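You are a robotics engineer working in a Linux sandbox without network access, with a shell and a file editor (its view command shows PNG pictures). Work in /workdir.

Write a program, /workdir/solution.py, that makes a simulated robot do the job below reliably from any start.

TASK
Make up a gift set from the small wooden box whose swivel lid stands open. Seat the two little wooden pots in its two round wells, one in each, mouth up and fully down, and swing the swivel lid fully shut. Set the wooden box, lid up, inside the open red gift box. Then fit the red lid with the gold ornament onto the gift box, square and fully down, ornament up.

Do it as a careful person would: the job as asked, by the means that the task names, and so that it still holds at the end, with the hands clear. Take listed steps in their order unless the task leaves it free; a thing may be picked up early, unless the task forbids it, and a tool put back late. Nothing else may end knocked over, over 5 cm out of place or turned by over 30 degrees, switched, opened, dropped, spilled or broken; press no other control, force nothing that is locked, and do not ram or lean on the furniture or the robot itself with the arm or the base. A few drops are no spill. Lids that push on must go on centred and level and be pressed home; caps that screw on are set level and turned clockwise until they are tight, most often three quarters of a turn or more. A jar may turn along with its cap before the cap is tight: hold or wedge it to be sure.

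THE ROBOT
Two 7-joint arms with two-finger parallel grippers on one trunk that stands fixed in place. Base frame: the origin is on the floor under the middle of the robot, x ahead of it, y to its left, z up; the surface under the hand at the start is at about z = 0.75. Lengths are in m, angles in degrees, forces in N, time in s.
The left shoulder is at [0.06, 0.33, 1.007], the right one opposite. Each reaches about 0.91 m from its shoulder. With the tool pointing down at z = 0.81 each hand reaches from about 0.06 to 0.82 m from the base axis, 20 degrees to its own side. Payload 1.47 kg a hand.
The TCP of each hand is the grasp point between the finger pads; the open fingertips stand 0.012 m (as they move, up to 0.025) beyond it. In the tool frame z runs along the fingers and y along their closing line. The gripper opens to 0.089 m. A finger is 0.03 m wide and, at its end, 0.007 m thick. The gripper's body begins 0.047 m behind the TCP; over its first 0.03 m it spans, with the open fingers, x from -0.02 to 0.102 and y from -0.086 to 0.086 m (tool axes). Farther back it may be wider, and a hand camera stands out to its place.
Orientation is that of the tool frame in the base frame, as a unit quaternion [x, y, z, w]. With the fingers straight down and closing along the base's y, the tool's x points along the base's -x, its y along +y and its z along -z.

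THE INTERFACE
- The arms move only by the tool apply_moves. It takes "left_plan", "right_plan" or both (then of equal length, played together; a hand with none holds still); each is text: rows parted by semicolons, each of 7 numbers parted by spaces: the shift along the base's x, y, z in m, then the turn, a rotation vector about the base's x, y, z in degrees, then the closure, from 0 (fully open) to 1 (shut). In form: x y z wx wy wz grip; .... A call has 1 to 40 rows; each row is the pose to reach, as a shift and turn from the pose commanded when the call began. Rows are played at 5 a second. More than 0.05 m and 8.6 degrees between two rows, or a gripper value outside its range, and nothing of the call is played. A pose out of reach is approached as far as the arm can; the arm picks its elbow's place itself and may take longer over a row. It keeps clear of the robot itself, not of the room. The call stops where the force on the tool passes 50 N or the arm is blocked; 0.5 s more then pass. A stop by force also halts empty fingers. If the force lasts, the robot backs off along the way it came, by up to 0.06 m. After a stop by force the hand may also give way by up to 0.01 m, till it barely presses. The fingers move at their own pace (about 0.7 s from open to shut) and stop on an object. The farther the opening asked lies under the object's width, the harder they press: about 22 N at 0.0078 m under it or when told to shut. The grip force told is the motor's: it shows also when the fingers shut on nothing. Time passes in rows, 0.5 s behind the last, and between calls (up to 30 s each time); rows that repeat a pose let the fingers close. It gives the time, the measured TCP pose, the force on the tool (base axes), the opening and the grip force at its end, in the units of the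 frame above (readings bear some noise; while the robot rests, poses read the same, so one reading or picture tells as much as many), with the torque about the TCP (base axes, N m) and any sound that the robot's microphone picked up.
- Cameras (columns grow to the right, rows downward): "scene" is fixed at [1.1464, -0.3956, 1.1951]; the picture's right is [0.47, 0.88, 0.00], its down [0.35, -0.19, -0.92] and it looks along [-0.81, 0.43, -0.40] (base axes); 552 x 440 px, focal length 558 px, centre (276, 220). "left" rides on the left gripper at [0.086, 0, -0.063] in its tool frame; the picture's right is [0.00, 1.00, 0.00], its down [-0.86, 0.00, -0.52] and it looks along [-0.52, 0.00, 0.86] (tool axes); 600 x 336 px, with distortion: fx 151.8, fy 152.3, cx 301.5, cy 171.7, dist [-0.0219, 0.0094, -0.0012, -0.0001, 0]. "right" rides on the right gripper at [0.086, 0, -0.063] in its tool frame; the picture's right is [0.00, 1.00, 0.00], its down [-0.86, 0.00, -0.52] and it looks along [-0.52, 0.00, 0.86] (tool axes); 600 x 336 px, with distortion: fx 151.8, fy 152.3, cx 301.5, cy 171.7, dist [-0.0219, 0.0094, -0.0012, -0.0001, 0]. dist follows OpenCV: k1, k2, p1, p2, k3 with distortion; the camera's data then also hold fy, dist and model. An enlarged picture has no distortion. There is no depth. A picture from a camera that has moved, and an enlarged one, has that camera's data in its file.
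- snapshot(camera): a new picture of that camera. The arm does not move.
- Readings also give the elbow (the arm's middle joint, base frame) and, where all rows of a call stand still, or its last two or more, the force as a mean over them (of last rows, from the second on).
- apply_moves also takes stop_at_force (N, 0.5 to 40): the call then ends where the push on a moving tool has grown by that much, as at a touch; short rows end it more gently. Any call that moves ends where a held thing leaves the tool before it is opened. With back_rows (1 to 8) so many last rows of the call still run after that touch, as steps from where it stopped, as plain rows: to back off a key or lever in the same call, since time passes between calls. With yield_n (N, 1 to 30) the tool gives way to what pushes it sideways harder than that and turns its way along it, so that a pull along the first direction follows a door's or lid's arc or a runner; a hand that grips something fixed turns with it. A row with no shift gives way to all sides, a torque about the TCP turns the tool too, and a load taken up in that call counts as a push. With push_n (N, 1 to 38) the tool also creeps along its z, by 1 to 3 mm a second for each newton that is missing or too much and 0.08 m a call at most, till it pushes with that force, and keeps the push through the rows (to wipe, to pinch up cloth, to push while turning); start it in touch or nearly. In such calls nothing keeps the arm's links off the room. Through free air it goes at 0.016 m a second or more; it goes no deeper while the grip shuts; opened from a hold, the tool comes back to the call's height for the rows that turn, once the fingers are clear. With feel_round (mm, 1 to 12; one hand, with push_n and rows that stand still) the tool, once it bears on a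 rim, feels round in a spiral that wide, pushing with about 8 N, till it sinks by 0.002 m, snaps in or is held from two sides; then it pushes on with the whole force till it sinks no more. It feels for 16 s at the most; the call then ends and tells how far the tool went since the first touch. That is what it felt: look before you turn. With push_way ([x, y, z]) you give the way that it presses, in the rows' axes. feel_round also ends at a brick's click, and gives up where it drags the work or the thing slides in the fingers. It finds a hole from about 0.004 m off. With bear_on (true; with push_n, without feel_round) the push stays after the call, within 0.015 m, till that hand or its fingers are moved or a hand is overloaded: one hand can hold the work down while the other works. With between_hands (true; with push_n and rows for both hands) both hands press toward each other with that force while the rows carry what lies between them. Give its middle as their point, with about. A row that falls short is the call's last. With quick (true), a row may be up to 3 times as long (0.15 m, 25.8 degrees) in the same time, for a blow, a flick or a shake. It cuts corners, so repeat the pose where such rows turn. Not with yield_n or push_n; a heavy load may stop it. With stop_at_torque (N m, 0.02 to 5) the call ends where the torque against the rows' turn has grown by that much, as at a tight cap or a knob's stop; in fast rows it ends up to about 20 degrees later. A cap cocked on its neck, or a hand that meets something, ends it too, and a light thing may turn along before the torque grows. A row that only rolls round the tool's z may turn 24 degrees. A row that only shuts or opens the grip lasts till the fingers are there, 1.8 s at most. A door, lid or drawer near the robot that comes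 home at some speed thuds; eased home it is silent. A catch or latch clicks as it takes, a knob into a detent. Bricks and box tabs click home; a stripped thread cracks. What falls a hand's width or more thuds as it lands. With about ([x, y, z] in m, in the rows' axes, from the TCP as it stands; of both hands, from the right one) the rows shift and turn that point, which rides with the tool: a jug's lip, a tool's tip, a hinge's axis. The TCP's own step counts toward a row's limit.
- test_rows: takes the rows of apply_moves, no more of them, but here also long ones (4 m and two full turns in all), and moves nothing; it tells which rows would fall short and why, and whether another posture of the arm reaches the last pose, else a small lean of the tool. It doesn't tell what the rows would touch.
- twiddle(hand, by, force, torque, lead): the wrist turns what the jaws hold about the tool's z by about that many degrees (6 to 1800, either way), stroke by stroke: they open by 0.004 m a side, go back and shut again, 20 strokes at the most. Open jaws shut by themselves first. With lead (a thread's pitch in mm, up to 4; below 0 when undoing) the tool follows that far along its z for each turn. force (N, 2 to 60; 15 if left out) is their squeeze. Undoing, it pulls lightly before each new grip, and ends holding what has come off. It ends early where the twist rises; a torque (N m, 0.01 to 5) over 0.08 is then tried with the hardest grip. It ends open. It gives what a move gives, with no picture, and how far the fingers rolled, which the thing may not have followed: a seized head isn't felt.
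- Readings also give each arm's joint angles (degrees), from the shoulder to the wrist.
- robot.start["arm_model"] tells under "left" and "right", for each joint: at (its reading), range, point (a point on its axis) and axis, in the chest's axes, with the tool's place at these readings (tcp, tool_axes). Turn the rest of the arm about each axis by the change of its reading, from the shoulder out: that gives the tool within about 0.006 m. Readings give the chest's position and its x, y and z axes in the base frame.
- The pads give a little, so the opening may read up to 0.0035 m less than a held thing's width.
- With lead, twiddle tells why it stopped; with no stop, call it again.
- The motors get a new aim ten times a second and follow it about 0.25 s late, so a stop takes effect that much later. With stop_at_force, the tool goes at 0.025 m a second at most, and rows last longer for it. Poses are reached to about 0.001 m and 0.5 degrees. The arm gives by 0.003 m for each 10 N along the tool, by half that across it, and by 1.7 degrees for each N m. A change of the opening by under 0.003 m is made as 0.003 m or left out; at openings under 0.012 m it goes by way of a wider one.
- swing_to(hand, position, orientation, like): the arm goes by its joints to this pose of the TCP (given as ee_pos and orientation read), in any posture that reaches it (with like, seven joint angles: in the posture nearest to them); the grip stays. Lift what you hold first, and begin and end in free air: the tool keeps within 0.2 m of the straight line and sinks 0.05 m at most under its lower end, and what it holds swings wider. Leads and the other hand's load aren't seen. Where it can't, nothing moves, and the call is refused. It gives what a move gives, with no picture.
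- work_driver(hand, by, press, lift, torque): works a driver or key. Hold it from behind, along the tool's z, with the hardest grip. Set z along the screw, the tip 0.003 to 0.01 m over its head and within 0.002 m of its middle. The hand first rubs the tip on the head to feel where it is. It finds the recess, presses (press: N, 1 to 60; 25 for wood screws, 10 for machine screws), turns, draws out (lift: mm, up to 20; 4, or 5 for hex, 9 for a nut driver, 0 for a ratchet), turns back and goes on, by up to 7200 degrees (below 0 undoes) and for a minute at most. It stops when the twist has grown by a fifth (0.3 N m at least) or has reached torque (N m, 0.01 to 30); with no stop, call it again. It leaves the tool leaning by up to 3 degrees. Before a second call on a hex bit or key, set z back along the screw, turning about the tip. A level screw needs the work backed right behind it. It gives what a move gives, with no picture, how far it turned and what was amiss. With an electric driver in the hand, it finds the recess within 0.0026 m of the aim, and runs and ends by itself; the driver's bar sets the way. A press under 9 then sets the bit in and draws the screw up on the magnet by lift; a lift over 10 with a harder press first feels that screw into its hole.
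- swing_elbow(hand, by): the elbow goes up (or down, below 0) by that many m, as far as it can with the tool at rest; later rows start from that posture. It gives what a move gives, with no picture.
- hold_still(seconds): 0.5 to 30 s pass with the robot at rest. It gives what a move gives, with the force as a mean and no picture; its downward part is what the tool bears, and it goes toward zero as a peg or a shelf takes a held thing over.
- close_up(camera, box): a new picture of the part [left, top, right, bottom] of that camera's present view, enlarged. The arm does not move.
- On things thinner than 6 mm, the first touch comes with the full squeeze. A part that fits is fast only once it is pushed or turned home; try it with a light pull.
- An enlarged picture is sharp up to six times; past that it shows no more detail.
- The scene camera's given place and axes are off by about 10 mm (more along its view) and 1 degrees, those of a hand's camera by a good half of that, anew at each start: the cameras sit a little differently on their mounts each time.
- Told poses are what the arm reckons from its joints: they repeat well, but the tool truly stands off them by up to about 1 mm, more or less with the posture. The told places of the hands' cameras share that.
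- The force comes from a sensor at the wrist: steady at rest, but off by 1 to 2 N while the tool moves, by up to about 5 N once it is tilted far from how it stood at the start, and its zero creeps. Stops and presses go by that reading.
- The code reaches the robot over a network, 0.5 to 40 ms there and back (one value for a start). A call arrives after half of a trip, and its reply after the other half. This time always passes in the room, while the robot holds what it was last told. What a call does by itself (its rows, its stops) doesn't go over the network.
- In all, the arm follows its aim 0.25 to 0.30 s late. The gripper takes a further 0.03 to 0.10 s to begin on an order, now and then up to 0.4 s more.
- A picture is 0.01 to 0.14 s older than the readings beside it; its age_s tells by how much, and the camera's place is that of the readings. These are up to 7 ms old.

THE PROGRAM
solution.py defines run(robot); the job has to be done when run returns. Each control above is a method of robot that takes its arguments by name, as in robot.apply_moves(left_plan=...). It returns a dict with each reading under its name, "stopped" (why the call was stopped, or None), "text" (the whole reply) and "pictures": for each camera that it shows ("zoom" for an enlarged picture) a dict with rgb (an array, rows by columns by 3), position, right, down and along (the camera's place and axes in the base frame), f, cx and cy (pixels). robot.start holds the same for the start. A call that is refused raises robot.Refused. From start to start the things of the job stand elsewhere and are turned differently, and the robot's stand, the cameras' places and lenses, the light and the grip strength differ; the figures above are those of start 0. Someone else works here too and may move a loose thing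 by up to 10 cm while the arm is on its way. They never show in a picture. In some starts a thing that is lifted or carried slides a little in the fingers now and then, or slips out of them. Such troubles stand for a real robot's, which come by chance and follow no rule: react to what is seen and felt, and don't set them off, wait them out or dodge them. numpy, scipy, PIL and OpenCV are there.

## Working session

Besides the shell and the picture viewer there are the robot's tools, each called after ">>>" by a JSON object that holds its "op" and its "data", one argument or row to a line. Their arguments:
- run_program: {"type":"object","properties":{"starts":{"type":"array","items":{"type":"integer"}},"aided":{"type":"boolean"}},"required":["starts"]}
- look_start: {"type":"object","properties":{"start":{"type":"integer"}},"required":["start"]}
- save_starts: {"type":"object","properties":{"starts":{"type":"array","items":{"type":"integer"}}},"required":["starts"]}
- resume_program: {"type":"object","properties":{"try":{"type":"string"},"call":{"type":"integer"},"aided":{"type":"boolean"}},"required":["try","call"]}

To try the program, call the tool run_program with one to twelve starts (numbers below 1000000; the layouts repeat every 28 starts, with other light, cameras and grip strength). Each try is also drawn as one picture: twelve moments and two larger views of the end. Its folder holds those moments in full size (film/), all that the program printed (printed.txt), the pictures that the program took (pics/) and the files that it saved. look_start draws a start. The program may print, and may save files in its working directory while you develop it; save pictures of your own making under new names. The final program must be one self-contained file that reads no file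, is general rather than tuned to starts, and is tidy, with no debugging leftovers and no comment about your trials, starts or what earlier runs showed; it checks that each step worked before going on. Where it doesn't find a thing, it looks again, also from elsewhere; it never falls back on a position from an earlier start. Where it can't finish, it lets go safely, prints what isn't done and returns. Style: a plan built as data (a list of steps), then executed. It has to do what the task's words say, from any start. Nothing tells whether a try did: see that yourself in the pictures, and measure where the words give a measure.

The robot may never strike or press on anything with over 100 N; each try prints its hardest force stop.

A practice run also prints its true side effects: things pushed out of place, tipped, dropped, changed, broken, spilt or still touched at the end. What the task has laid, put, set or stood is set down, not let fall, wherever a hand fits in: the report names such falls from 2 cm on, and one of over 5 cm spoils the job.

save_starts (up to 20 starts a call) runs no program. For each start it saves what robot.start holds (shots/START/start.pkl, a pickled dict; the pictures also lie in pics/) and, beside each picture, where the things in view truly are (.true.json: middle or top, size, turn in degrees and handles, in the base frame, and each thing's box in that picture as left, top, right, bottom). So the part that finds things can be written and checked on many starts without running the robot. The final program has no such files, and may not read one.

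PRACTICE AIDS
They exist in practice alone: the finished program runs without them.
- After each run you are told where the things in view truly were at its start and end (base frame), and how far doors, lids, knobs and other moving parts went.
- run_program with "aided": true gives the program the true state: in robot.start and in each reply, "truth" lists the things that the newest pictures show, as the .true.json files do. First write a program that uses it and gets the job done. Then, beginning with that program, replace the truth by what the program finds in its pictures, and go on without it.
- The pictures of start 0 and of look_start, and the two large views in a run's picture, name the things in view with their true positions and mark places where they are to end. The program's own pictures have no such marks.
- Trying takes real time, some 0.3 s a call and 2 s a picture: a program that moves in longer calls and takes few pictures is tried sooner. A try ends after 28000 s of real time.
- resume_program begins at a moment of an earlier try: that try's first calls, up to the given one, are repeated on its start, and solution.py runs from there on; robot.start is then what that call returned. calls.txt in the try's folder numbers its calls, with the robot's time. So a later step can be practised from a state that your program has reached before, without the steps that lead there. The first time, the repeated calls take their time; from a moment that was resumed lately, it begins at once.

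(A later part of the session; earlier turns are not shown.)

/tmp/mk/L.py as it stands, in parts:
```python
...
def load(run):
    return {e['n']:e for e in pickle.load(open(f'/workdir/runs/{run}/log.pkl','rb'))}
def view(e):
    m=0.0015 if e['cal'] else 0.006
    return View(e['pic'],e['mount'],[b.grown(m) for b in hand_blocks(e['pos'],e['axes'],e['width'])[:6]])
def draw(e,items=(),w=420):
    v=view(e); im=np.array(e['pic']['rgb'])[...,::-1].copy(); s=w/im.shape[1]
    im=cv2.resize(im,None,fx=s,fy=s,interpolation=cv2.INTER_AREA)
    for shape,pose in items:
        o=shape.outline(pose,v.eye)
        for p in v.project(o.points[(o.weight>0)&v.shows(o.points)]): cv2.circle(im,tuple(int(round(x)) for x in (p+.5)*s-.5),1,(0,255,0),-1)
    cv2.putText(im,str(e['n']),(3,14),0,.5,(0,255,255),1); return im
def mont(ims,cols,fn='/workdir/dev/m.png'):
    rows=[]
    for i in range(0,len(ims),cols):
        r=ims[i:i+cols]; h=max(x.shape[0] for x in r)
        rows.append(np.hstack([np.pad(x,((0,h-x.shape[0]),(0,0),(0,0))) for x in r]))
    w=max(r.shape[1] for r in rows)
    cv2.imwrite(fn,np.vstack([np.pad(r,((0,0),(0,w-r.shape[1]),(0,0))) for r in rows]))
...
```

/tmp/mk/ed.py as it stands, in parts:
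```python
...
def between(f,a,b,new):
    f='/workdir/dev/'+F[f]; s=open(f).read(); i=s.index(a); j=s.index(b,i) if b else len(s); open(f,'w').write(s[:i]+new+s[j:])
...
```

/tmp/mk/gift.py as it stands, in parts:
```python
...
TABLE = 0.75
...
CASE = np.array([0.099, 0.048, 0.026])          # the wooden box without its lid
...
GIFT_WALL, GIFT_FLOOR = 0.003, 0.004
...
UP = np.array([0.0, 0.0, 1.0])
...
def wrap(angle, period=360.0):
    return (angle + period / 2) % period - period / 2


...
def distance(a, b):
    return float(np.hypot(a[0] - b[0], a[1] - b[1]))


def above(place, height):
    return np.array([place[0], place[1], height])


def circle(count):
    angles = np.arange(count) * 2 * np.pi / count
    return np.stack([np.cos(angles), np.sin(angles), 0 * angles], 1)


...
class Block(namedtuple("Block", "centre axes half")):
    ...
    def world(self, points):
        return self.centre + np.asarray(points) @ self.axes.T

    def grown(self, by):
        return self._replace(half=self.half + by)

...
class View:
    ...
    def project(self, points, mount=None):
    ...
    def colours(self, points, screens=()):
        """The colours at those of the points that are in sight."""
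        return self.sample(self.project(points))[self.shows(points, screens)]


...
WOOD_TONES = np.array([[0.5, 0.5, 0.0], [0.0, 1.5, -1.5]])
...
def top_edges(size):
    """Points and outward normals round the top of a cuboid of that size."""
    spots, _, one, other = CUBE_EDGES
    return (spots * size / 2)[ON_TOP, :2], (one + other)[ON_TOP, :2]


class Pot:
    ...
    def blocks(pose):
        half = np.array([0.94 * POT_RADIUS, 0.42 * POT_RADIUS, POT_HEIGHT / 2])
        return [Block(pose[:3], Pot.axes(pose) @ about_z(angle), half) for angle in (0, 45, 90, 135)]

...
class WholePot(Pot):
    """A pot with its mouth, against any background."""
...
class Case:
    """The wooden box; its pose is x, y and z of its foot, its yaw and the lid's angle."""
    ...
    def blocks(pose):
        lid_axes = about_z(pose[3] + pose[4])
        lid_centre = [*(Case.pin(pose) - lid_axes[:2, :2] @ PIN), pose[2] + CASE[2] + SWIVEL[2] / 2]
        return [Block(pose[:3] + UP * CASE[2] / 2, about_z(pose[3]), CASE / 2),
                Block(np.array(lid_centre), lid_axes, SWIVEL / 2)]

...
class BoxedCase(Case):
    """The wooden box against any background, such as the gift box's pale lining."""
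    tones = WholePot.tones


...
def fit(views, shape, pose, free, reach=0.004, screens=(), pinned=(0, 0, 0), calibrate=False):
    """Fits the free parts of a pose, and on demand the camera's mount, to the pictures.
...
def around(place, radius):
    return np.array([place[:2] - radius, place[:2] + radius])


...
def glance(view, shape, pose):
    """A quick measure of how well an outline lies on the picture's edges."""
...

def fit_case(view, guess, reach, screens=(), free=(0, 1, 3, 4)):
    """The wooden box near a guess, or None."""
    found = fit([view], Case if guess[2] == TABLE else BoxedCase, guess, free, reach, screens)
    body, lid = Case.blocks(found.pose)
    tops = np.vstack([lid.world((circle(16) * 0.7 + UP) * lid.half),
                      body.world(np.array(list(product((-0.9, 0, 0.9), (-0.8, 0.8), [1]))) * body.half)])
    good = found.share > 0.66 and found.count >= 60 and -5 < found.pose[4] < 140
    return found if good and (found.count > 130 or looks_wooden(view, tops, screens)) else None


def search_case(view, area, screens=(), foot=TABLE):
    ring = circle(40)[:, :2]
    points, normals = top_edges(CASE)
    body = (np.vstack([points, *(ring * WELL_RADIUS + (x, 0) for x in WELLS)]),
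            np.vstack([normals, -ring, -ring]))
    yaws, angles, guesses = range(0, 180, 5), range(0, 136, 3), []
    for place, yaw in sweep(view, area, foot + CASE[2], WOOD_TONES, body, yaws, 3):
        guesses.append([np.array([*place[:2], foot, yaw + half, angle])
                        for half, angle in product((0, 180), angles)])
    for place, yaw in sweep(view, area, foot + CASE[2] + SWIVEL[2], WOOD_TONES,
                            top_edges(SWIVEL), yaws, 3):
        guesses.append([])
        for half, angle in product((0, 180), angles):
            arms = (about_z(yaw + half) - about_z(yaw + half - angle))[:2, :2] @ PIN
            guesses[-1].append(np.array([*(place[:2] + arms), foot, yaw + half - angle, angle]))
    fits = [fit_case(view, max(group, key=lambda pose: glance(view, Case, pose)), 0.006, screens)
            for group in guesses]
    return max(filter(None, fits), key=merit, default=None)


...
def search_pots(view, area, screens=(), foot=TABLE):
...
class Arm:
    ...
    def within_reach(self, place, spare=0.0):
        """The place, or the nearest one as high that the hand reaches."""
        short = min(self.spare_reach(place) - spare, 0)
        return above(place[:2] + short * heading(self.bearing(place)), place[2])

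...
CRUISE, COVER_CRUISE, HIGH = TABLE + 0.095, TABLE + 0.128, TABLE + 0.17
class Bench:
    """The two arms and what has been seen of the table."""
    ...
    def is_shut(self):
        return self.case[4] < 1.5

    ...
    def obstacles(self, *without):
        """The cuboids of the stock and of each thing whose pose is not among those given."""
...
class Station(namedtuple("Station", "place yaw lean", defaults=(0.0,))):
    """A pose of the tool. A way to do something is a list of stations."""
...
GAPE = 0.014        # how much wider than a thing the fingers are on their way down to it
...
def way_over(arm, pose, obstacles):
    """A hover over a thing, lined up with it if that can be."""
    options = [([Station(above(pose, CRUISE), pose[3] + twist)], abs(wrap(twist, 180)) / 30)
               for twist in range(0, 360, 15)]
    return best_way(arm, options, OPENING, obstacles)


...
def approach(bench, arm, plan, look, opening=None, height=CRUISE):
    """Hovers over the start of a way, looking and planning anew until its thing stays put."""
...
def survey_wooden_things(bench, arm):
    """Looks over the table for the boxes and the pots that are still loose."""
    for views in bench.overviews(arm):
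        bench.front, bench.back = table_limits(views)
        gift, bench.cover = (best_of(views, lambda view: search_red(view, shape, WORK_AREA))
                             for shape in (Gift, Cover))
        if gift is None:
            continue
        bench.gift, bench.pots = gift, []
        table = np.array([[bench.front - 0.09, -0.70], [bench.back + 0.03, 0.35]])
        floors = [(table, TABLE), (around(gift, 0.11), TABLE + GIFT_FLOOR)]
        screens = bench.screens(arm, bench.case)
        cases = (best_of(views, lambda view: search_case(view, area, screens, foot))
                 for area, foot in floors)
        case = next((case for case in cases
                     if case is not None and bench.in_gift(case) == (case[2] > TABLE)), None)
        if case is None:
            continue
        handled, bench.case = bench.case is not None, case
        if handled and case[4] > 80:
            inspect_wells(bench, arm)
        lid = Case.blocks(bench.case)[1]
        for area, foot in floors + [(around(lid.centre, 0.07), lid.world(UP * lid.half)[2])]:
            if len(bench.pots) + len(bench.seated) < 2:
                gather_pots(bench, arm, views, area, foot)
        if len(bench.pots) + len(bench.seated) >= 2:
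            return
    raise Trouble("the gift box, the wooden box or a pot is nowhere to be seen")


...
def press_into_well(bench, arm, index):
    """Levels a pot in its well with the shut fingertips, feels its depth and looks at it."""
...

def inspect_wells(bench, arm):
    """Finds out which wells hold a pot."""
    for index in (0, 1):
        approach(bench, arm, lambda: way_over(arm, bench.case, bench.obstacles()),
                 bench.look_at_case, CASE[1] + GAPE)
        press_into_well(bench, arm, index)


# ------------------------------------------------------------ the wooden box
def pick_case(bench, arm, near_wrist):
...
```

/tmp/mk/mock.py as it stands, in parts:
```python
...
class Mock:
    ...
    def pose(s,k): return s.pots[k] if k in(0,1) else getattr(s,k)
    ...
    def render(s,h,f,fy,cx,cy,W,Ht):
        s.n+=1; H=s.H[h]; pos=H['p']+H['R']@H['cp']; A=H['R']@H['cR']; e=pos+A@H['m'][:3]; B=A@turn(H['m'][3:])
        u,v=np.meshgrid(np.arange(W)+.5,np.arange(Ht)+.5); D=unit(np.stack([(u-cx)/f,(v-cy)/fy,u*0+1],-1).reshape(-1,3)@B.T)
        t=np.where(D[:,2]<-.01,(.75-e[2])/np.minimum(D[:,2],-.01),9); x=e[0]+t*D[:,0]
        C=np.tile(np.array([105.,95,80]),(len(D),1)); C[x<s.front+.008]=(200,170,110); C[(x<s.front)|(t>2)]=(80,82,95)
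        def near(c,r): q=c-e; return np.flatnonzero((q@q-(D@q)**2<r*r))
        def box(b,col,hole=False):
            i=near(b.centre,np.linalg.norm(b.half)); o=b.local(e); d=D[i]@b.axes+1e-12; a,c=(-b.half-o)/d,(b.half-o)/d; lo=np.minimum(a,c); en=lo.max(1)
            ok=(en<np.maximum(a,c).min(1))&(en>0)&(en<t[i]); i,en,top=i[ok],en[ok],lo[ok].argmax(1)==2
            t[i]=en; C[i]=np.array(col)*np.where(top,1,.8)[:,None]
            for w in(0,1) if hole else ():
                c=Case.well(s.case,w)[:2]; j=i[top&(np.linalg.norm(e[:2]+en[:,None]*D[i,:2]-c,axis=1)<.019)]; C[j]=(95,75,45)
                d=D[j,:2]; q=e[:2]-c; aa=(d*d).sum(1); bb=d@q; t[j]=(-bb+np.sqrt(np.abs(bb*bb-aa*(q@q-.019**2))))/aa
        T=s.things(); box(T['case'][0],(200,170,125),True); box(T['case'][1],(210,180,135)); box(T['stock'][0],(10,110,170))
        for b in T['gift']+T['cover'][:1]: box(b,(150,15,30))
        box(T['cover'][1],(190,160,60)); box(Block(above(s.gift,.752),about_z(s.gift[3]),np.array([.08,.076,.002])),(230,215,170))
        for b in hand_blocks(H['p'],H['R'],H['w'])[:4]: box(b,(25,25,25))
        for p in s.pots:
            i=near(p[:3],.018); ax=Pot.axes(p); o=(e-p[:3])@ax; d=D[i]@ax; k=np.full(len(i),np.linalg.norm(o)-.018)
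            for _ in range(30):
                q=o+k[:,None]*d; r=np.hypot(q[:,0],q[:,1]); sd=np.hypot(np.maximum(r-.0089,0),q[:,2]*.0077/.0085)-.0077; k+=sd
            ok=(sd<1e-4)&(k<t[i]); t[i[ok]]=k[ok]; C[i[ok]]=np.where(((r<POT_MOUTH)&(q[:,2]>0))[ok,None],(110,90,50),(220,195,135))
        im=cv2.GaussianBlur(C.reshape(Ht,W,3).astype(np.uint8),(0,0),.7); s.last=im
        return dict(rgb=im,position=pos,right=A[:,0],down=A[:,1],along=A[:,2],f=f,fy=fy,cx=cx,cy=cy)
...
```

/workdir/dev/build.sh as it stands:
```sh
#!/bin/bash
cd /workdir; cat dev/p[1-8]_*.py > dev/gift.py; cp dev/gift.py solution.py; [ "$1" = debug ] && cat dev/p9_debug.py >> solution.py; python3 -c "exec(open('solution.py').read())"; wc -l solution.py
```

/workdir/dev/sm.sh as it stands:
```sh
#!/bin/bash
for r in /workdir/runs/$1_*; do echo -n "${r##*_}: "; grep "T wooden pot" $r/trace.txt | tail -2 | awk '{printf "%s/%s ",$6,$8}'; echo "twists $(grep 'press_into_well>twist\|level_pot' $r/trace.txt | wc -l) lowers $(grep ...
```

>>> {"op": "run_program", "data": {
  "starts": [16,29,33,34,35,36,37,38,39,40,41,42],
  "aided": true
}}

```text
start 16: the program ran to its end; ended at 218 s after 145 calls; force stops 0; side effects: none; picture: runs/028_start16/film.png
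truly, at the start (base frame, m): wooden pot middle [0.655, -0.479, 0.758], turned -166.0 degrees; pin end well top [0.52, -0.351, 0.752], turned -23.0 degrees; wooden pot middle [0.659, -0.291, 0.758], turned 111.0 degrees; free end well top [0.562, -0.369, 0.752], turned -23.0 degrees; swivel lid middle [0.468, -0.318, 0.78], turned to 120.0 degrees (shut 0.0, open 135.0); filled wooden box middle [0.541, -0.36, 0.763], turned -23.0 degrees; red gift box top [0.62, -0.02, 0.753], turned 90.0 degrees; red gift box lid middle [0.578, 0.237, 0.777], turned 78.0 degrees; red gift box middle [0.62, -0.02, 0.77], turned 90.0 degrees; wrapped parcel middle [0.806, -0.131, 0.834], turned 92.0 degrees; wrapped parcel middle [0.81, -0.015, 0.801], turned 91.0 degrees; wrapped parcel middle [0.816, -0.337, 0.868], turned 93.0 degrees; wrapped parcel middle [0.813, 0.092, 0.801], turned 89.0 degrees; wrapped parcel middle [0.806, -0.13, 0.801], turned 92.0 degrees
truly, at the end (base frame, m): pin end well top [0.6, -0.02, 0.756], turned 1.0 degrees; free end well top [0.646, -0.02, 0.756], turned 1.0 degrees; swivel lid middle [0.623, -0.02, 0.784], turned to 0.1 degrees (shut 0.0, open 135.0); filled wooden box middle [0.623, -0.02, 0.767], turned 1.0 degrees; red gift box top [0.62, -0.021, 0.753], turned 90.0 degrees; red gift box lid middle [0.621, -0.022, 0.783], turned 90.0 degrees; cut sheet of wrapping foil middle [0.53, -0.8, 0.75], its own corners [[0.624, -0.875, 0.751], [0.616, -0.715, 0.751], [0.436, -0.725, 0.75], [0.445, -0.884, 0.75]], 100% lying open
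truly, parts that move: swivel lid turns from 0 (shut) to 135 (open) degrees: 120 at the start, -0 to 120.7 on the way, 0.1 at the end; swivel lid turns from 0 (shut) to 135 (open) degrees: 120 at the start, 120 to 120 on the way, 120 at the end; swivel lid turns from 0 (shut) to 135 (open) degrees: 0 at the start, 0 to 0 on the way, 0 at the end
The gift set is made up.
cpu 21

start 29: the program ran to its end; ended at 263 s after 171 calls; force stops 0; side effects: none; picture: runs/028_start29/film.png
truly, at the start (base frame, m): wooden pot middle [0.512, -0.313, 0.758], turned -160.0 degrees; pin end well top [0.49, -0.234, 0.752], turned 149.0 degrees; wooden pot middle [0.592, -0.335, 0.758], turned -48.0 degrees; free end well top [0.451, -0.21, 0.752], turned 149.0 degrees; swivel lid middle [0.537, -0.274, 0.78], turned to 120.0 degrees (shut 0.0, open 135.0); filled wooden box middle [0.47, -0.222, 0.763], turned 149.0 degrees; red gift box top [0.62, 0.03, 0.753], turned 90.0 degrees; red gift box lid middle [0.547, 0.37, 0.777], turned -122.0 degrees; red gift box middle [0.62, 0.03, 0.77], turned 90.0 degrees
truly, at the end (base frame, m): pin end well top [0.646, 0.027, 0.756], turned -179.0 degrees; free end well top [0.6, 0.026, 0.756], turned -179.0 degrees; swivel lid middle [0.623, 0.027, 0.784], turned to 0.0 degrees (shut 0.0, open 135.0); filled wooden box middle [0.623, 0.027, 0.767], turned -179.0 degrees; red gift box top [0.621, 0.028, 0.753], turned 90.0 degrees; red gift box lid middle [0.621, 0.028, 0.783], turned -90.0 degrees; cut sheet of wrapping foil middle [0.53, -0.75, 0.75], its own corners [[0.624, -0.825, 0.751], [0.616, -0.665, 0.751], [0.436, -0.675, 0.75], [0.445, -0.834, 0.75]], 100% lying open
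truly, parts that move: swivel lid turns from 0 (shut) to 135 (open) degrees: 120 at the start, -0 to 120 on the way, 0 at the end; swivel lid turns from 0 (shut) to 135 (open) degrees: 120 at the start, 120 to 120 on the way, 120 at the end; swivel lid turns from 0 (shut) to 135 (open) degrees: 0 at the start, 0 to 0 on the way, 0 at the end; swivel lid turns from 0 (shut) to 135 (open) degrees: 0.3 at the start, 0.3 to 0.3 on the way, 0.3 at the end
set the wooden box in the gift box: the wooden box slipped out of the fingers
The gift set is made up.
cpu 31

start 33: the program ran to its end; ended at 296 s after 180 calls; force stops 0; side effects: none; picture: runs/028_start33/film.png
truly, at the start (base frame, m): wooden pot middle [0.53, -0.279, 0.758], turned 114.0 degrees; pin end well top [0.677, -0.206, 0.752], turned -73.0 degrees; wooden pot middle [0.619, -0.366, 0.758], turned -7.0 degrees; free end well top [0.69, -0.25, 0.752], turned -73.0 degrees; swivel lid middle [0.669, -0.144, 0.78], turned to 120.0 degrees (shut 0.0, open 135.0); filled wooden box middle [0.683, -0.228, 0.763], turned -73.0 degrees; red gift box top [0.62, 0.03, 0.753], turned 90.0 degrees; red gift box lid middle [0.666, 0.224, 0.777], turned -178.0 degrees; red gift box middle [0.62, 0.03, 0.77], turned 90.0 degrees
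truly, at the end (base frame, m): pin end well top [0.619, 0.054, 0.756], turned -89.0 degrees; free end well top [0.62, 0.009, 0.756], turned -89.0 degrees; swivel lid middle [0.62, 0.032, 0.784], turned to 0.0 degrees (shut 0.0, open 135.0); filled wooden box middle [0.62, 0.032, 0.767], turned -89.0 degrees; red gift box top [0.62, 0.03, 0.753], turned 90.0 degrees; red gift box lid middle [0.62, 0.03, 0.783], turned -90.0 degrees; cut sheet of wrapping foil middle [0.53, -0.75, 0.75], its own corners [[0.624, -0.825, 0.751], [0.616, -0.665, 0.751], [0.436, -0.675, 0.75], [0.445, -0.834, 0.75]], 100% lying open
truly, parts that move: swivel lid turns from 0 (shut) to 135 (open) degrees: 120 at the start, -0 to 120.2 on the way, 0 at the end; swivel lid turns from 0 (shut) to 135 (open) degrees: 120 at the start, 120 to 120 on the way, 120 at the end; swivel lid turns from 0 (shut) to 135 (open) degrees: 0 at the start, 0 to 0 on the way, 0 at the end; swivel lid turns from 0 (shut) to 135 (open) degrees: 119.9 at the start, 119.9 to 119.9 on the way, 119.9 at the end
seat a pot in the well by the pin: the wooden box slipped out of the fingers
The gift set is made up.
cpu 34

start 34: the program ran to its end; ended at 206 s after 131 calls; force stops 0; side effects: none; picture: runs/028_start34/film.png
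truly, at the start (base frame, m): wooden pot middle [0.538, -0.164, 0.758], turned 0.0 degrees; pin end well top [0.673, -0.187, 0.752], turned 133.0 degrees; wooden pot middle [0.611, -0.322, 0.758], turned 13.0 degrees; free end well top [0.642, -0.153, 0.752], turned 133.0 degrees; swivel lid middle [0.707, -0.238, 0.78], turned to 120.0 degrees (shut 0.0, open 135.0); filled wooden box middle [0.657, -0.17, 0.763], turned 133.0 degrees; red gift box top [0.67, 0.08, 0.753], turned 90.0 degrees; red gift box lid middle [0.56, 0.307, 0.777], turned 161.0 degrees; red gift box middle [0.67, 0.08, 0.77], turned 90.0 degrees
truly, at the end (base frame, m): pin end well top [0.675, 0.068, 0.756], turned 179.0 degrees; free end well top [0.63, 0.069, 0.756], turned 179.0 degrees; swivel lid middle [0.652, 0.068, 0.784], turned to 0.1 degrees (shut 0.0, open 135.0); filled wooden box middle [0.652, 0.069, 0.767], turned 179.0 degrees; red gift box top [0.67, 0.08, 0.753], turned 90.0 degrees; red gift box lid middle [0.669, 0.08, 0.783], turned 90.0 degrees; cut sheet of wrapping foil middle [0.58, -0.7, 0.75], its own corners [[0.674, -0.775, 0.751], [0.666, -0.615, 0.751], [0.486, -0.625, 0.75], [0.495, -0.784, 0.75]], 100% lying open
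truly, parts that move: swivel lid turns from 0 (shut) to 135 (open) degrees: 120 at the start, -0 to 120 on the way, 0.1 at the end
The gift set is made up.
cpu 22

start 35: the program ran to its end; ended at 247 s after 154 calls; force stops 0; side effects: none; picture: runs/028_start35/film.png
truly, at the start (base frame, m): wooden pot middle [0.554, -0.436, 0.758], turned -146.0 degrees; pin end well top [0.446, -0.324, 0.752], turned -1.0 degrees; wooden pot middle [0.495, -0.159, 0.758], turned -78.0 degrees; free end well top [0.492, -0.324, 0.752], turned -1.0 degrees; swivel lid middle [0.385, -0.313, 0.78], turned to 120.0 degrees (shut 0.0, open 135.0); filled wooden box middle [0.469, -0.324, 0.763], turned -1.0 degrees; red gift box top [0.62, 0.03, 0.753], turned 90.0 degrees; red gift box lid middle [0.52, 0.291, 0.777], turned 180.0 degrees; red gift box middle [0.62, 0.03, 0.77], turned 90.0 degrees
truly, at the end (base frame, m): pin end well top [0.599, 0.031, 0.756], turned 1.0 degrees; free end well top [0.645, 0.031, 0.756], turned 1.0 degrees; swivel lid middle [0.622, 0.031, 0.784], turned to 0.0 degrees (shut 0.0, open 135.0); filled wooden box middle [0.622, 0.031, 0.767], turned 1.0 degrees; red gift box top [0.621, 0.03, 0.753], turned 90.0 degrees; red gift box lid middle [0.621, 0.03, 0.783], turned 90.0 degrees; cut sheet of wrapping foil middle [0.53, -0.75, 0.75], its own corners [[0.624, -0.825, 0.751], [0.616, -0.665, 0.751], [0.436, -0.675, 0.75], [0.444, -0.835, 0.75]], 100% lying open
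truly, parts that move: swivel lid turns from 0 (shut) to 135 (open) degrees: 120 at the start, -0 to 120 on the way, 0 at the end; swivel lid turns from 0 (shut) to 135 (open) degrees: 120 at the start, 120 to 120 on the way, 120 at the end; swivel lid turns from 0 (shut) to 135 (open) degrees: 0 at the start, 0 to 0 on the way, 0 at the end; swivel lid turns from 0 (shut) to 135 (open) degrees: 0.3 at the start, 0.3 to 0.3 on the way, 0.3 at the end
set the wooden box in the gift box: the wooden box slipped out of the fingers
The gift set is made up.
cpu 31

start 36: the program ran to its end; ended at 201 s after 130 calls; force stops 0; side effects: none; picture: runs/028_start36/film.png
truly, at the start (base frame, m): wooden pot middle [0.486, -0.28, 0.758], turned -52.0 degrees; pin end well top [0.6, -0.356, 0.752], turned 48.0 degrees; wooden pot middle [0.577, -0.087, 0.758], turned 0.0 degrees; free end well top [0.63, -0.322, 0.752], turned 48.0 degrees; swivel lid middle [0.552, -0.395, 0.78], turned to 120.0 degrees (shut 0.0, open 135.0); filled wooden box middle [0.615, -0.339, 0.763], turned 48.0 degrees; red gift box top [0.62, 0.03, 0.753], turned 90.0 degrees; red gift box lid middle [0.607, 0.4, 0.777], turned 5.0 degrees; red gift box middle [0.62, 0.03, 0.77], turned 90.0 degrees
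truly, at the end (base frame, m): pin end well top [0.62, 0.008, 0.756], turned 90.0 degrees; free end well top [0.62, 0.053, 0.756], turned 90.0 degrees; swivel lid middle [0.62, 0.03, 0.784], turned to 0.0 degrees (shut 0.0, open 135.0); filled wooden box middle [0.62, 0.031, 0.767], turned 90.0 degrees; red gift box top [0.62, 0.03, 0.753], turned 90.0 degrees; red gift box lid middle [0.621, 0.03, 0.783], turned -90.0 degrees; cut sheet of wrapping foil middle [0.53, -0.75, 0.75], its own corners [[0.624, -0.825, 0.751], [0.616, -0.665, 0.751], [0.436, -0.675, 0.75], [0.445, -0.834, 0.75]], 100% lying open
truly, parts that move: swivel lid turns from 0 (shut) to 135 (open) degrees: 120 at the start, -0 to 120 on the way, 0 at the end; swivel lid turns from 0 (shut) to 135 (open) degrees: 120 at the start, 120 to 120 on the way, 120 at the end; swivel lid turns from 0 (shut) to 135 (open) degrees: 0 at the start, 0 to 0 on the way, 0 at the end
The gift set is made up.
cpu 22

start 37: the program ran to its end; ended at 203 s after 132 calls; force stops 0; side effects: none; picture: runs/028_start37/film.png
truly, at the start (base frame, m): wooden pot middle [0.565, -0.041, 0.758], turned -22.0 degrees; pin end well top [0.692, -0.3, 0.752], turned -109.0 degrees; wooden pot middle [0.49, -0.275, 0.758], turned -10.0 degrees; free end well top [0.678, -0.343, 0.752], turned -109.0 degrees; swivel lid middle [0.721, -0.245, 0.78], turned to 120.0 degrees (shut 0.0, open 135.0); filled wooden box middle [0.685, -0.322, 0.763], turned -109.0 degrees; red gift box top [0.67, 0.08, 0.753], turned 90.0 degrees; red gift box lid middle [0.574, 0.348, 0.777], turned 175.0 degrees; red gift box middle [0.67, 0.08, 0.77], turned 90.0 degrees; wrapped parcel middle [0.856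, -0.031, 0.834], turned 92.0 degrees; wrapped parcel middle [0.86, 0.085, 0.801], turned 91.0 degrees
truly, at the end (base frame, m): pin end well top [0.655, 0.092, 0.756], turned -90.0 degrees; free end well top [0.655, 0.046, 0.756], turned -90.0 degrees; swivel lid middle [0.655, 0.069, 0.784], turned to 0.0 degrees (shut 0.0, open 135.0); filled wooden box middle [0.655, 0.069, 0.767], turned -90.0 degrees; red gift box top [0.671, 0.08, 0.753], turned 90.0 degrees; red gift box lid middle [0.672, 0.08, 0.783], turned 90.0 degrees; cut sheet of wrapping foil middle [0.58, -0.7, 0.75], its own corners [[0.674, -0.775, 0.751], [0.666, -0.615, 0.751], [0.486, -0.625, 0.75], [0.495, -0.784, 0.75]], 100% lying open
truly, parts that move: swivel lid turns from 0 (shut) to 135 (open) degrees: 120 at the start, -0 to 120.4 on the way, 0 at the end
The gift set is made up.
cpu 21

start 38: the program ran to its end; ended at 224 s after 146 calls; force stops 0; side effects: none; picture: runs/028_start38/film.png
truly, at the start (base frame, m): wooden pot middle [0.539, -0.359, 0.758], turned 81.0 degrees; pin end well top [0.651, -0.219, 0.752], turned 35.0 degrees; wooden pot middle [0.514, -0.101, 0.758], turned 150.0 degrees; free end well top [0.689, -0.193, 0.752], turned 35.0 degrees; swivel lid middle [0.596, -0.246, 0.78], turned to 120.0 degrees (shut 0.0, open 135.0); filled wooden box middle [0.67, -0.206, 0.763], turned 35.0 degrees; red gift box top [0.62, 0.03, 0.753], turned 90.0 degrees; red gift box lid middle [0.509, 0.329, 0.777], turned 159.0 degrees; red gift box middle [0.62, 0.03, 0.77], turned 90.0 degrees
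truly, at the end (base frame, m): pin end well top [0.622, 0.007, 0.756], turned 91.0 degrees; free end well top [0.621, 0.053, 0.756], turned 91.0 degrees; swivel lid middle [0.621, 0.03, 0.784], turned to 0.0 degrees (shut 0.0, open 135.0); filled wooden box middle [0.621, 0.03, 0.767], turned 91.0 degrees; red gift box top [0.621, 0.03, 0.753], turned 90.0 degrees; red gift box lid middle [0.622, 0.03, 0.783], turned 90.0 degrees; cut sheet of wrapping foil middle [0.53, -0.75, 0.75], its own corners [[0.624, -0.825, 0.751], [0.616, -0.665, 0.751], [0.436, -0.675, 0.75], [0.445, -0.834, 0.75]], 100% lying open
truly, parts that move: swivel lid turns from 0 (shut) to 135 (open) degrees: 120 at the start, -0 to 120.1 on the way, 0 at the end; swivel lid turns from 0 (shut) to 135 (open) degrees: 120 at the start, 120 to 120 on the way, 120 at the end; swivel lid turns from 0 (shut) to 135 (open) degrees: 0 at the start, 0 to 0 on the way, 0 at the end
fit the red lid on the gift box: the red lid slipped out of the fingers
The gift set is made up.
cpu 25

start 39: the program ran to its end; ended at 197 s after 132 calls; force stops 0; side effects: none; picture: runs/028_start39/film.png
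truly, at the start (base frame, m): wooden pot middle [0.558, -0.329, 0.758], turned 37.0 degrees; pin end well top [0.651, -0.15, 0.752], turned 90.0 degrees; wooden pot middle [0.502, -0.295, 0.758], turned 100.0 degrees; free end well top [0.651, -0.104, 0.752], turned 90.0 degrees; swivel lid middle [0.641, -0.211, 0.78], turned to 120.0 degrees (shut 0.0, open 135.0); filled wooden box middle [0.651, -0.127, 0.763], turned 90.0 degrees; red gift box top [0.62, 0.03, 0.753], turned 90.0 degrees; red gift box lid middle [0.601, 0.258, 0.777], turned 77.0 degrees; red gift box middle [0.62, 0.03, 0.77], turned 90.0 degrees; wrapped parcel middle [0.816, -0.287, 0.868], turned 93.0 degrees
truly, at the end (base frame, m): pin end well top [0.62, 0.009, 0.756], turned 91.0 degrees; free end well top [0.62, 0.054, 0.756], turned 91.0 degrees; swivel lid middle [0.62, 0.031, 0.784], turned to 0.0 degrees (shut 0.0, open 135.0); filled wooden box middle [0.62, 0.031, 0.767], turned 91.0 degrees; red gift box top [0.62, 0.03, 0.753], turned 90.0 degrees; red gift box lid middle [0.62, 0.031, 0.783], turned 90.0 degrees; cut sheet of wrapping foil middle [0.53, -0.75, 0.75], its own corners [[0.624, -0.825, 0.751], [0.616, -0.665, 0.751], [0.436, -0.675, 0.75], [0.445, -0.834, 0.75]], 100% lying open
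truly, parts that move: swivel lid turns from 0 (shut) to 135 (open) degrees: 120 at the start, 0 to 120.4 on the way, 0 at the end; swivel lid turns from 0 (shut) to 135 (open) degrees: 120 at the start, 120 to 120 on the way, 120 at the end; swivel lid turns from 0 (shut) to 135 (open) degrees: 0 at the start, 0 to 0 on the way, 0 at the end
The gift set is made up.
cpu 21

start 40: the program ran to its end; ended at 209 s after 139 calls; force stops 0; side effects: none; picture: runs/028_start40/film.png
truly, at the start (base frame, m): wooden pot middle [0.411, -0.333, 0.758], turned 20.0 degrees; pin end well top [0.558, -0.244, 0.752], turned 98.0 degrees; wooden pot middle [0.448, -0.28, 0.758], turned -6.0 degrees; free end well top [0.552, -0.199, 0.752], turned 98.0 degrees; swivel lid middle [0.557, -0.306, 0.78], turned to 120.0 degrees (shut 0.0, open 135.0); filled wooden box middle [0.555, -0.222, 0.763], turned 98.0 degrees; red gift box top [0.57, 0.08, 0.753], turned 90.0 degrees; red gift box lid middle [0.525, 0.334, 0.777], turned -13.0 degrees; red gift box middle [0.57, 0.08, 0.77], turned 90.0 degrees; wrapped parcel middle [0.756, -0.031, 0.834], turned 92.0 degrees; wrapped parcel middle [0.76, 0.085, 0.801], turned 91.0 degrees; wrapped parcel middle [0.755, -0.03, 0.801], turned 92.0 degrees; wrapped parcel middle [0.766, -0.237, 0.868], turned 93.0 degrees; wrapped parcel middle [0.76, 0.083, 0.767], turned 90.0 degrees; wrapped parcel middle [0.754, -0.029, 0.767], turned 93.0 degrees; wrapped parcel middle [0.759, -0.134, 0.834], turned 92.0 degrees
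truly, at the end (base frame, m): pin end well top [0.572, 0.057, 0.756], turned 90.0 degrees; free end well top [0.571, 0.102, 0.756], turned 90.0 degrees; swivel lid middle [0.571, 0.079, 0.784], turned to 0.0 degrees (shut 0.0, open 135.0); filled wooden box middle [0.571, 0.079, 0.767], turned 90.0 degrees; red gift box top [0.571, 0.079, 0.753], turned 90.0 degrees; red gift box lid middle [0.57, 0.078, 0.783], turned -90.0 degrees; cut sheet of wrapping foil middle [0.48, -0.7, 0.75], its own corners [[0.574, -0.775, 0.751], [0.566, -0.615, 0.751], [0.386, -0.625, 0.75], [0.395, -0.784, 0.75]], 100% lying open
truly, parts that move: swivel lid turns from 0 (shut) to 135 (open) degrees: 120 at the start, -0 to 120 on the way, 0 at the end; swivel lid turns from 0 (shut) to 135 (open) degrees: 120 at the start, 120 to 120 on the way, 120 at the end; swivel lid turns from 0 (shut) to 135 (open) degrees: 0 at the start, 0 to 0 on the way, 0 at the end; swivel lid turns from 0 (shut) to 135 (open) degrees: -0 at the start, -0 to -0 on the way, -0 at the end
The gift set is made up.
cpu 21

start 41: the program ran to its end; ended at 224 s after 146 calls; force stops 0; side effects: none; picture: runs/028_start41/film.png
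truly, at the start (base frame, m): wooden pot middle [0.552, -0.395, 0.758], turned 123.0 degrees; pin end well top [0.583, -0.333, 0.752], turned 2.0 degrees; wooden pot middle [0.486, -0.332, 0.758], turned -29.0 degrees; free end well top [0.629, -0.332, 0.752], turned 2.0 degrees; swivel lid middle [0.522, -0.325, 0.78], turned to 120.0 degrees (shut 0.0, open 135.0); filled wooden box middle [0.606, -0.333, 0.763], turned 2.0 degrees; red gift box top [0.57, -0.02, 0.753], turned 90.0 degrees; red gift box lid middle [0.541, 0.245, 0.777], turned 127.0 degrees; red gift box middle [0.57, -0.02, 0.77], turned 90.0 degrees; wrapped parcel middle [0.756, -0.131, 0.834], turned 92.0 degrees; wrapped parcel middle [0.76, -0.015, 0.801], turned 91.0 degrees; wrapped parcel middle [0.756, -0.13, 0.801], turned 92.0 degrees; wrapped parcel middle [0.763, 0.092, 0.801], turned 89.0 degrees; wrapped parcel middle [0.76, -0.017, 0.767], turned 90.0 degrees; wrapped parcel middle [0.766, -0.337, 0.868], turned 93.0 degrees; wrapped parcel middle [0.76, -0.234, 0.834], turned 92.0 degrees
truly, at the end (base frame, m): pin end well top [0.548, -0.019, 0.756], turned 0.0 degrees; free end well top [0.593, -0.019, 0.756], turned 0.0 degrees; swivel lid middle [0.571, -0.019, 0.784], turned to 0.1 degrees (shut 0.0, open 135.0); filled wooden box middle [0.571, -0.019, 0.767], turned 0.0 degrees; red gift box top [0.57, -0.02, 0.753], turned 90.0 degrees; red gift box lid middle [0.57, -0.02, 0.783], turned 90.0 degrees; cut sheet of wrapping foil middle [0.48, -0.8, 0.75], its own corners [[0.574, -0.875, 0.751], [0.566, -0.715, 0.751], [0.386, -0.725, 0.75], [0.395, -0.884, 0.75]], 100% lying open
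truly, parts that move: swivel lid turns from 0 (shut) to 135 (open) degrees: 120 at the start, -0 to 120.3 on the way, 0.1 at the end
The gift set is made up.
cpu 21

start 42: the program ran to its end; ended at 207 s after 132 calls; force stops 0; side effects: none; picture: runs/028_start42/film.png
truly, at the start (base frame, m): wooden pot middle [0.537, -0.47, 0.758], turned 12.0 degrees; pin end well top [0.453, -0.209, 0.752], turned 83.0 degrees; wooden pot middle [0.45, -0.009, 0.758], turned -20.0 degrees; free end well top [0.459, -0.163, 0.752], turned 83.0 degrees; swivel lid middle [0.436, -0.268, 0.78], turned to 120.0 degrees (shut 0.0, open 135.0); filled wooden box middle [0.456, -0.186, 0.763], turned 83.0 degrees; red gift box top [0.62, -0.02, 0.753], turned 90.0 degrees; red gift box lid middle [0.51, 0.312, 0.777], turned -16.0 degrees; red gift box middle [0.62, -0.02, 0.77], turned 90.0 degrees; wrapped parcel middle [0.816, -0.338, 0.868], turned 93.0 degrees; wrapped parcel middle [0.815, -0.338, 0.834], turned 93.0 degrees; wrapped parcel middle [0.813, 0.092, 0.801], turned 89.0 degrees; wrapped parcel middle [0.809, -0.234, 0.834], turned 92.0 degrees; wrapped parcel middle [0.81, -0.016, 0.801], turned 90.0 degrees; wrapped parcel middle [0.813, -0.338, 0.801], turned 92.0 degrees; wrapped parcel middle [0.812, 0.09, 0.767], turned 89.0 degrees
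truly, at the end (base frame, m): pin end well top [0.622, -0.042, 0.756], turned 90.0 degrees; free end well top [0.622, 0.003, 0.756], turned 90.0 degrees; swivel lid middle [0.622, -0.02, 0.784], turned to 0.0 degrees (shut 0.0, open 135.0); filled wooden box middle [0.622, -0.02, 0.767], turned 90.0 degrees; red gift box top [0.621, -0.021, 0.753], turned 90.0 degrees; red gift box lid middle [0.622, -0.02, 0.783], turned -90.0 degrees; cut sheet of wrapping foil middle [0.53, -0.8, 0.75], its own corners [[0.624, -0.875, 0.751], [0.616, -0.715, 0.751], [0.436, -0.725, 0.75], [0.444, -0.885, 0.75]], 100% lying open
truly, parts that move: swivel lid turns from 0 (shut) to 135 (open) degrees: 120 at the start, -0 to 120.8 on the way, 0 at the end; swivel lid turns from 0 (shut) to 135 (open) degrees: 120 at the start, 120 to 120 on the way, 120 at the end; swivel lid turns from 0 (shut) to 135 (open) degrees: 0 at the start, 0 to 0 on the way, 0 at the end
The gift set is made up.
cpu 21
```

```bash
cd /workdir; dev/sm.sh 028 | sed 's/twists 0 //; s/0.765)\/0/ok/g' | tr '\n' ';'; echo; cat /tmp/mock.out; for s in 29 33 35 38; do grep -B3 -A12 "left the tool" runs/028_start$s/trace.txt | grep "left the tool\|T filled\|T red gift box lid\|pinch" | cut -c1-110; done
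```

```text
start16: ok ok lowers 2;start29: ok ok lowers 2;start33: ok ok lowers 1;start34: ok ok lowers 1;start35: ok ok lowers 1;start36: ok ok lowers 1;start37: ok ok lowers 1;start38: ok ok lowers 1;start39: ok ok lowers 1;start40: ok ok lowers 2;start41: ok ok lowers 1;start42: ok ok lowers 1;
caseingift 1 clean of 6 
0 FAIL ['76 slipped case'] ['the wooden box slipped out of the fingers', 'the gift box, the wooden box or a pot is nowhere to be seen', 'Not done: set the wooden box in the gift']
1 FAIL ['90 slipped case'] ['the wooden box slipped out of the fingers', 'the right hand cannot get there', 'the left hand cannot get there', 'Not done: swing the swivel lid shut; set']
2 FAIL ['78 slipped case'] ['the wooden box slipped out of the fingers', 'the gift box, the wooden box or a pot is nowhere to be seen', 'Not done: set the wooden box in the gift']
4 FAIL ['90 slipped case'] ['the wooden box slipped out of the fingers', 'the gift box, the wooden box or a pot is nowhere to be seen', 'Not done: set the wooden box in the gift']
5 FAIL ['93 slipped case'] ['the wooden box slipped out of the fingers', 'the gift box, the wooden box or a pot is nowhere to be seen', 'Not done: set the wooden box in the gift']

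coveronrim 6 clean of 6 
90 136.9 pack_case>pick_case>pick_up>pinch>set_opening [0.4899, -0.2176, 0.7824] yaw 175.8 w 0.0481 j3/7 -4.7 
91 138.3 pack_case>pick_case>pick_up>move [0.4896, -0.2181, 0.825] yaw 175.8 w 0.038 j3/7 -5.0 17.8 stopped in
      T filled wooden box (0.49, -0.218, 0.763) 175.0 0 None rel 
30 58.2 seat_pot>make_room>pick_case>pick_up>pinch>set_opening [0.6823, -0.2273, 0.7819] yaw 106.6 w 0.048 j3/
31 59.4 seat_pot>make_room>pick_case>pick_up>move [0.6825, -0.2276, 0.8234] yaw 106.7 w 0.0381 j3/7 -25.8 71.3
      T filled wooden box (0.683, -0.23, 0.763) -73.0 0 None rel 
75 122.7 pack_case>pick_case>pick_up>pinch>set_opening [0.4724, -0.3256, 0.7825] yaw 176.9 w 0.0484 j3/7 -13.1
76 124.2 pack_case>pick_case>pick_up>move [0.4723, -0.3254, 0.8314] yaw 176.9 w 0.038 j3/7 -13.7 3.4 stopped i
      T filled wooden box (0.473, -0.326, 0.763) -3.0 0 None rel 
118 178.7 fit_cover>pick_up>move [0.5092, 0.3293, 0.8804] yaw 159.0 w 0.0137 j3/7 3.5 -20.5 stopped in row 6 (
      T red gift box lid (0.508, 0.327, 0.777) 158.0 0 None rel 
```

```bash
cd /workdir/dev; pkill -f mock.py; sleep 1; pkill -f mock.py; sleep 1; pkill -f mock.py; cat > t10.py <<'E'
from L import *
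import glob
o=[]
for r in sorted(glob.glob(f'/workdir/runs/02[458]*/log.pkl')):
  r=r.split('/')[3]; E=load(r); s=''
  for n,e in E.items():
    if 'overviews' in e['st'] and e['cal'] and e['case'] is not None and e['case'][2]>TABLE and len(s)<2:
        b=Bench.__new__(Bench); b.__dict__.update({k:e[k] for k in('gift','cover','case','front','back','pots')}); v=view(e)
        f=search_case(v,around(b.gift,.11),[k.grown(.002) for k in b.obstacles(b.case)[1:]],TABLE+GIFT_FLOOR)
        s+='-' if not f else '!' if distance(f.pose,b.case)>.005 or abs(wrap(f.pose[3]-b.case[3],180))>4 else 'o' if abs(f.pose[4])>1.5 else 'f' if abs(wrap(f.pose[3]-b.case[3]))>9 else '+'
  o.append(r[9:]+s)
print(*o)
E
python3 t10.py
```

```text
10-- 11o- 12-- 13!- 14-- 15-- 16!! 17-- 18!- 19+- 20-- 21-- 14!- 16 22-- 23!! 24!- 25!- 27-- 28-- 29!- 30-- 31f- 32-- 16-- 29!- 33-- 34!- 35f- 36-- 37!- 38-- 39-! 40-- 41-! 42!-
```

```bash
cd /workdir/dev; cat > t9.py <<'E'
from L import *
import glob
ims=[];im2=[]
for r in ('028_start34','025_start23','028_start38','024_start11'):
  E=load(r)
  e=[e for e in E.values() if 'overviews' in e['st'] and e['cal'] and e['case'] is not None and e['case'][2]>TABLE][0]
  c=view(e).project(e['gift'][:3]).astype(int); im=np.pad(np.array(e['pic']['rgb'])[...,::-1],((100,100),(100,100),(0,0)))[c[1]+25:c[1]+175,c[0]:c[0]+200]
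  ims.append(cv2.resize(im,(280,210)))
  e=[e for e in E.values() if e['st'][-3:]==['pack_case','look_at_case','close_up']][0]; im2.append(draw(e,[],280)[:230])
mont(ims+im2,4)
for r in sorted(glob.glob('/workdir/runs/028*/log.pkl')):
  e=[e for e in load(r.split('/')[3]).values() if e['st'][-3:]==['pack_case','look_at_case','close_up']][0]; v=view(e); b,l=Case.blocks(e['case'])
  print(np.median(v.colours(l.world((circle(16)*.7+UP)*l.half)),0).round(),np.median(v.colours(b.world([(x,y,-.013) for x in(-.03,0,.03) for y in(-.05,.05)])),0).round(),end='; ')
E
python3 t9.py
```

```text
[198. 187. 153.] [182. 172. 125.]; [210. 182. 143.] [195. 169. 117.]; [158. 134.  96.] [133. 115.  76.]; [192. 168. 130.] [168. 146.  99.]; [197. 176. 135.] [181. 162. 111.]; [154. 133.  96.] [137. 123.  83.]; [181. 165. 127.] [115.  98.  63.]; [174. 157. 125.] [142. 133.  95.]; [167. 150. 114.] [144. 135.  98.]; [156. 134.  97.] [134. 117.  79.]; [169. 155. 129.] [157. 144. 104.]; [190. 155. 118.] [159. 137.  97.]; 
```

View /workdir/dev/m.png

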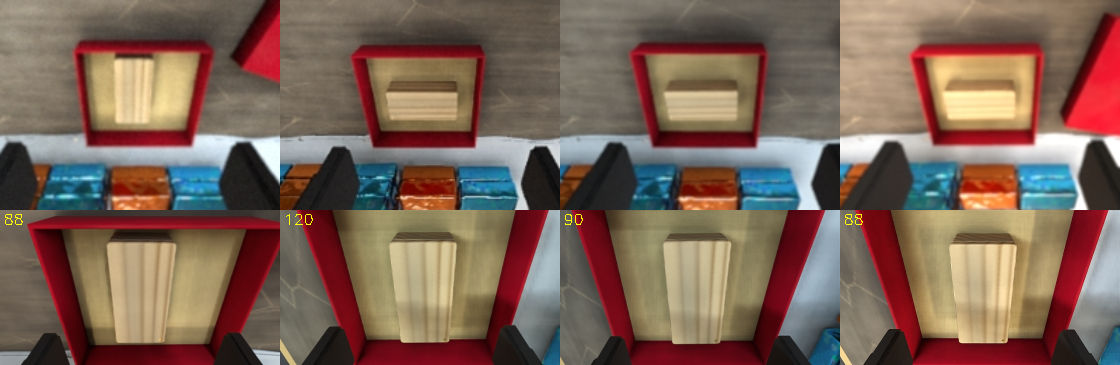

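```bash
cd /workdir; cat > /tmp/e.py <<'E'
import sys; sys.path.insert(0,'dev'); from ed import *
sub(2,'''    """The wooden box against any background, such as the gift box's pale lining."""
    tones = WholePot.tones
''','''    """The wooden box against the gift box's lining, which is about as bright but less blue."""
    tones = np.vstack([WholePot.tones, [0.0, 0.0, 1.5]])
''')
sub(3,'''    found = fit([view], Case if guess[2] == TABLE else BoxedCase, guess, free, reach, screens)
''','''    found = fit([view], case_shape(guess[2]), guess, free, reach, screens)
''')
sub(3,'''def fit_case(''','''def case_shape(foot):
    return Case if foot == TABLE else BoxedCase


def fit_case(''')
sub(3,'''    ring = circle(40)[:, :2]
    points, normals = top_edges(CASE)''','''    shape, ring = case_shape(foot), circle(40)[:, :2]
    points, normals = top_edges(CASE)''')
sub(3,'foot + CASE[2], WOOD_TONES, body','foot + CASE[2], shape.tones, body')
sub(3,'SWIVEL[2], WOOD_TONES,','SWIVEL[2], shape.tones,')
sub(3,'''    fits = [fit_case(view, max(group, key=lambda pose: glance(view, Case, pose)), 0.006, screens)
            for group in guesses]
''','''    # Each group begins with the lid shut, which leaves too little of the box to judge at a glance.
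    fits = [fit_case(view, guess, 0.006, screens) for group in guesses
            for guess in (group[0], max(group, key=partial(glance, view, shape)))]
''')
sub(5,'self.case[4] < 1.5','self.case[4] < 3')
sub(6,'''        if handled and case[4] > 80:
            inspect_wells(bench, arm)
''','''        if handled:
            inspect_case(bench, arm)
''')
between(6,'def inspect_wells','# ------------------------------------------------------------ the wooden box','''def inspect_case(bench, arm):
    """Looks at the wooden box from nearby and, if it is open, finds out which wells hold a pot."""
    for index in (0, 1):
        approach(bench, arm, lambda: way_over(arm, bench.case, bench.obstacles()),
                 bench.look_at_case, CASE[1] + GAPE)
        if bench.case[4] < 80:
            break
        press_into_well(bench, arm, index)


''')
sub(5,'''    options = [([Station(above(pose, CRUISE), pose[3] + twist)], abs(wrap(twist, 180)) / 30)
''','''    place = arm.within_reach(above(pose, CRUISE), 0.002)
    options = [([Station(place, pose[3] + twist)], abs(wrap(twist, 180)) / 30)
''')
E
python3 /tmp/e.py; sed -i 's/(230,215,170)/(185,165,105)/' dev/mock.py; dev/build.sh debug; cd dev; time python3 t10.py
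```

```text
1731 solution.py
10++ 11+! 12ff 13!+ 14++ 15++ 16+o 17++ 18++ 19++ 20ff 21!+ 14++ 16 22ff 23++ 24+! 25++ 27ff 28++ 29ff 30++ 31++ 32ff 16++ 29++ 33ff 34!! 35ff 36++ 37of 38++ 39++ 40++ 41!+ 42o+
real	1m6.216s
user	1m5.541s
sys	0m0.289s
```

```bash
cd /workdir/dev; cat > t9.py <<'E'
from L import *
for r,k in (('028_start34',0),('028_start34',1),('024_start13',0),('024_start21',0),('028_start41',0),('024_start11',1)):
  E=load(r)
  e=[e for e in E.values() if 'overviews' in e['st'] and e['cal'] and e['case'] is not None and e['case'][2]>TABLE][k]
  b=Bench.__new__(Bench); b.__dict__.update({k:e[k] for k in('gift','cover','case','front','back','pots')}); v=view(e); S=[k.grown(.002) for k in b.obstacles(b.case)[1:]]
  f=search_case(v,around(b.gift,.11),S,TABLE+GIFT_FLOOR); g=fit([v],BoxedCase,b.case,[0,1,3,4],.006,S)
  print(f.pose,round(f.share,2),f.count,'|',g.pose,round(g.share,2),g.count)
E
python3 t9.py
```

```text
[ 0.6662  0.1216  0.754  -2.4368  2.5274] 0.98 98.0 | [  0.6524   0.0696   0.754  178.8006   0.6508] 0.97 106.0
[ 0.666   0.0688  0.754   0.8469 -1.1111] 0.97 96.0 | [  0.6524   0.069    0.754  178.2785   1.3289] 1.0 84.0
[ 0.54   -0.0563  0.754  -2.8887  2.6895] 0.91 79.0 | [ 0.573  -0.0183  0.754   2.2297 -1.8574] 0.85 84.0
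[ 0.5684 -0.0106  0.754   1.8302 -1.7637] 0.96 95.0 | [ 0.5738  0.0302  0.754  -4.0614  0.8009] 0.72 89.0
[ 0.5655 -0.0564  0.754  -2.2354  2.298 ] 0.92 92.0 | [ 0.5699 -0.0181  0.754   1.7638 -0.8463] 0.91 89.0
[ 0.6208  0.0243  0.754  91.8741 -1.1654] 1.0 98.5 | [ 0.6209  0.0244  0.754  91.8283 -1.1199] 1.0 98.5
```

```bash
cd /workdir/dev; cat > t10.py <<'E'
from L import *
import glob
o=[]
for r in sorted(glob.glob(f'/workdir/runs/02[58]*/log.pkl')):
  r=r.split('/')[3]; E=load(r); s=''
  for n,e in E.items():
    if (e['st'][-4:-2]==['pack_case','look_at_gift'] or e['st'][-2:]==['calibrate','close_up'] and E.get(n+2,{}).get('st',[''])[-1]!='close_up'):
        if not e['cal']: x=E[[m for m in E if m>n][0]]; e.update(mount=x['mount'],gift=x['gift'],cal=True)
        b=Bench.__new__(Bench); b.__dict__.update({k:e[k] for k in('gift','cover','case','front','back','pots')}); v=view(e)
        f=search_case(v,around(b.gift,.11),[k.grown(.002) for k in b.obstacles(b.case)[1:]],TABLE+GIFT_FLOOR)
        if b.case is None: s+='(E%.2f)'%f.share if f else ''; s+='(P)' if search_pots(v,around(b.gift,.07),[k.grown(.002) for k in b.obstacles()[1:]],TABLE+GIFT_FLOOR) else ''; continue
        s+='-' if not f else '!' if distance(f.pose,b.case)>.005 or abs(wrap(f.pose[3]-b.case[3],180))>4 else 'o' if abs(f.pose[4])>3 else '+'
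  o.append(r[9:]+s)
print(*o)
E
python3 t10.py
```

```text
14(E0.80)++ 16(E0.83) 22(E0.80)++ 23(E0.82)++ 24(E0.80)++ 25(E0.78)++ 27(E0.81)++ 28(E0.80)++ 29(E0.85)++ 30(E0.75)++ 31(E0.77)++ 32(E0.82)++ 16(E0.77)++ 29(E0.79)++ 33(E0.73)++ 34(E0.76)+! 35(E0.68)++ 36(E0.73)++ 37(E0.73)++ 38(E0.79)++ 39(E0.74)++ 40(E0.77)++ 41(E0.76)++ 42(E0.75)++
```

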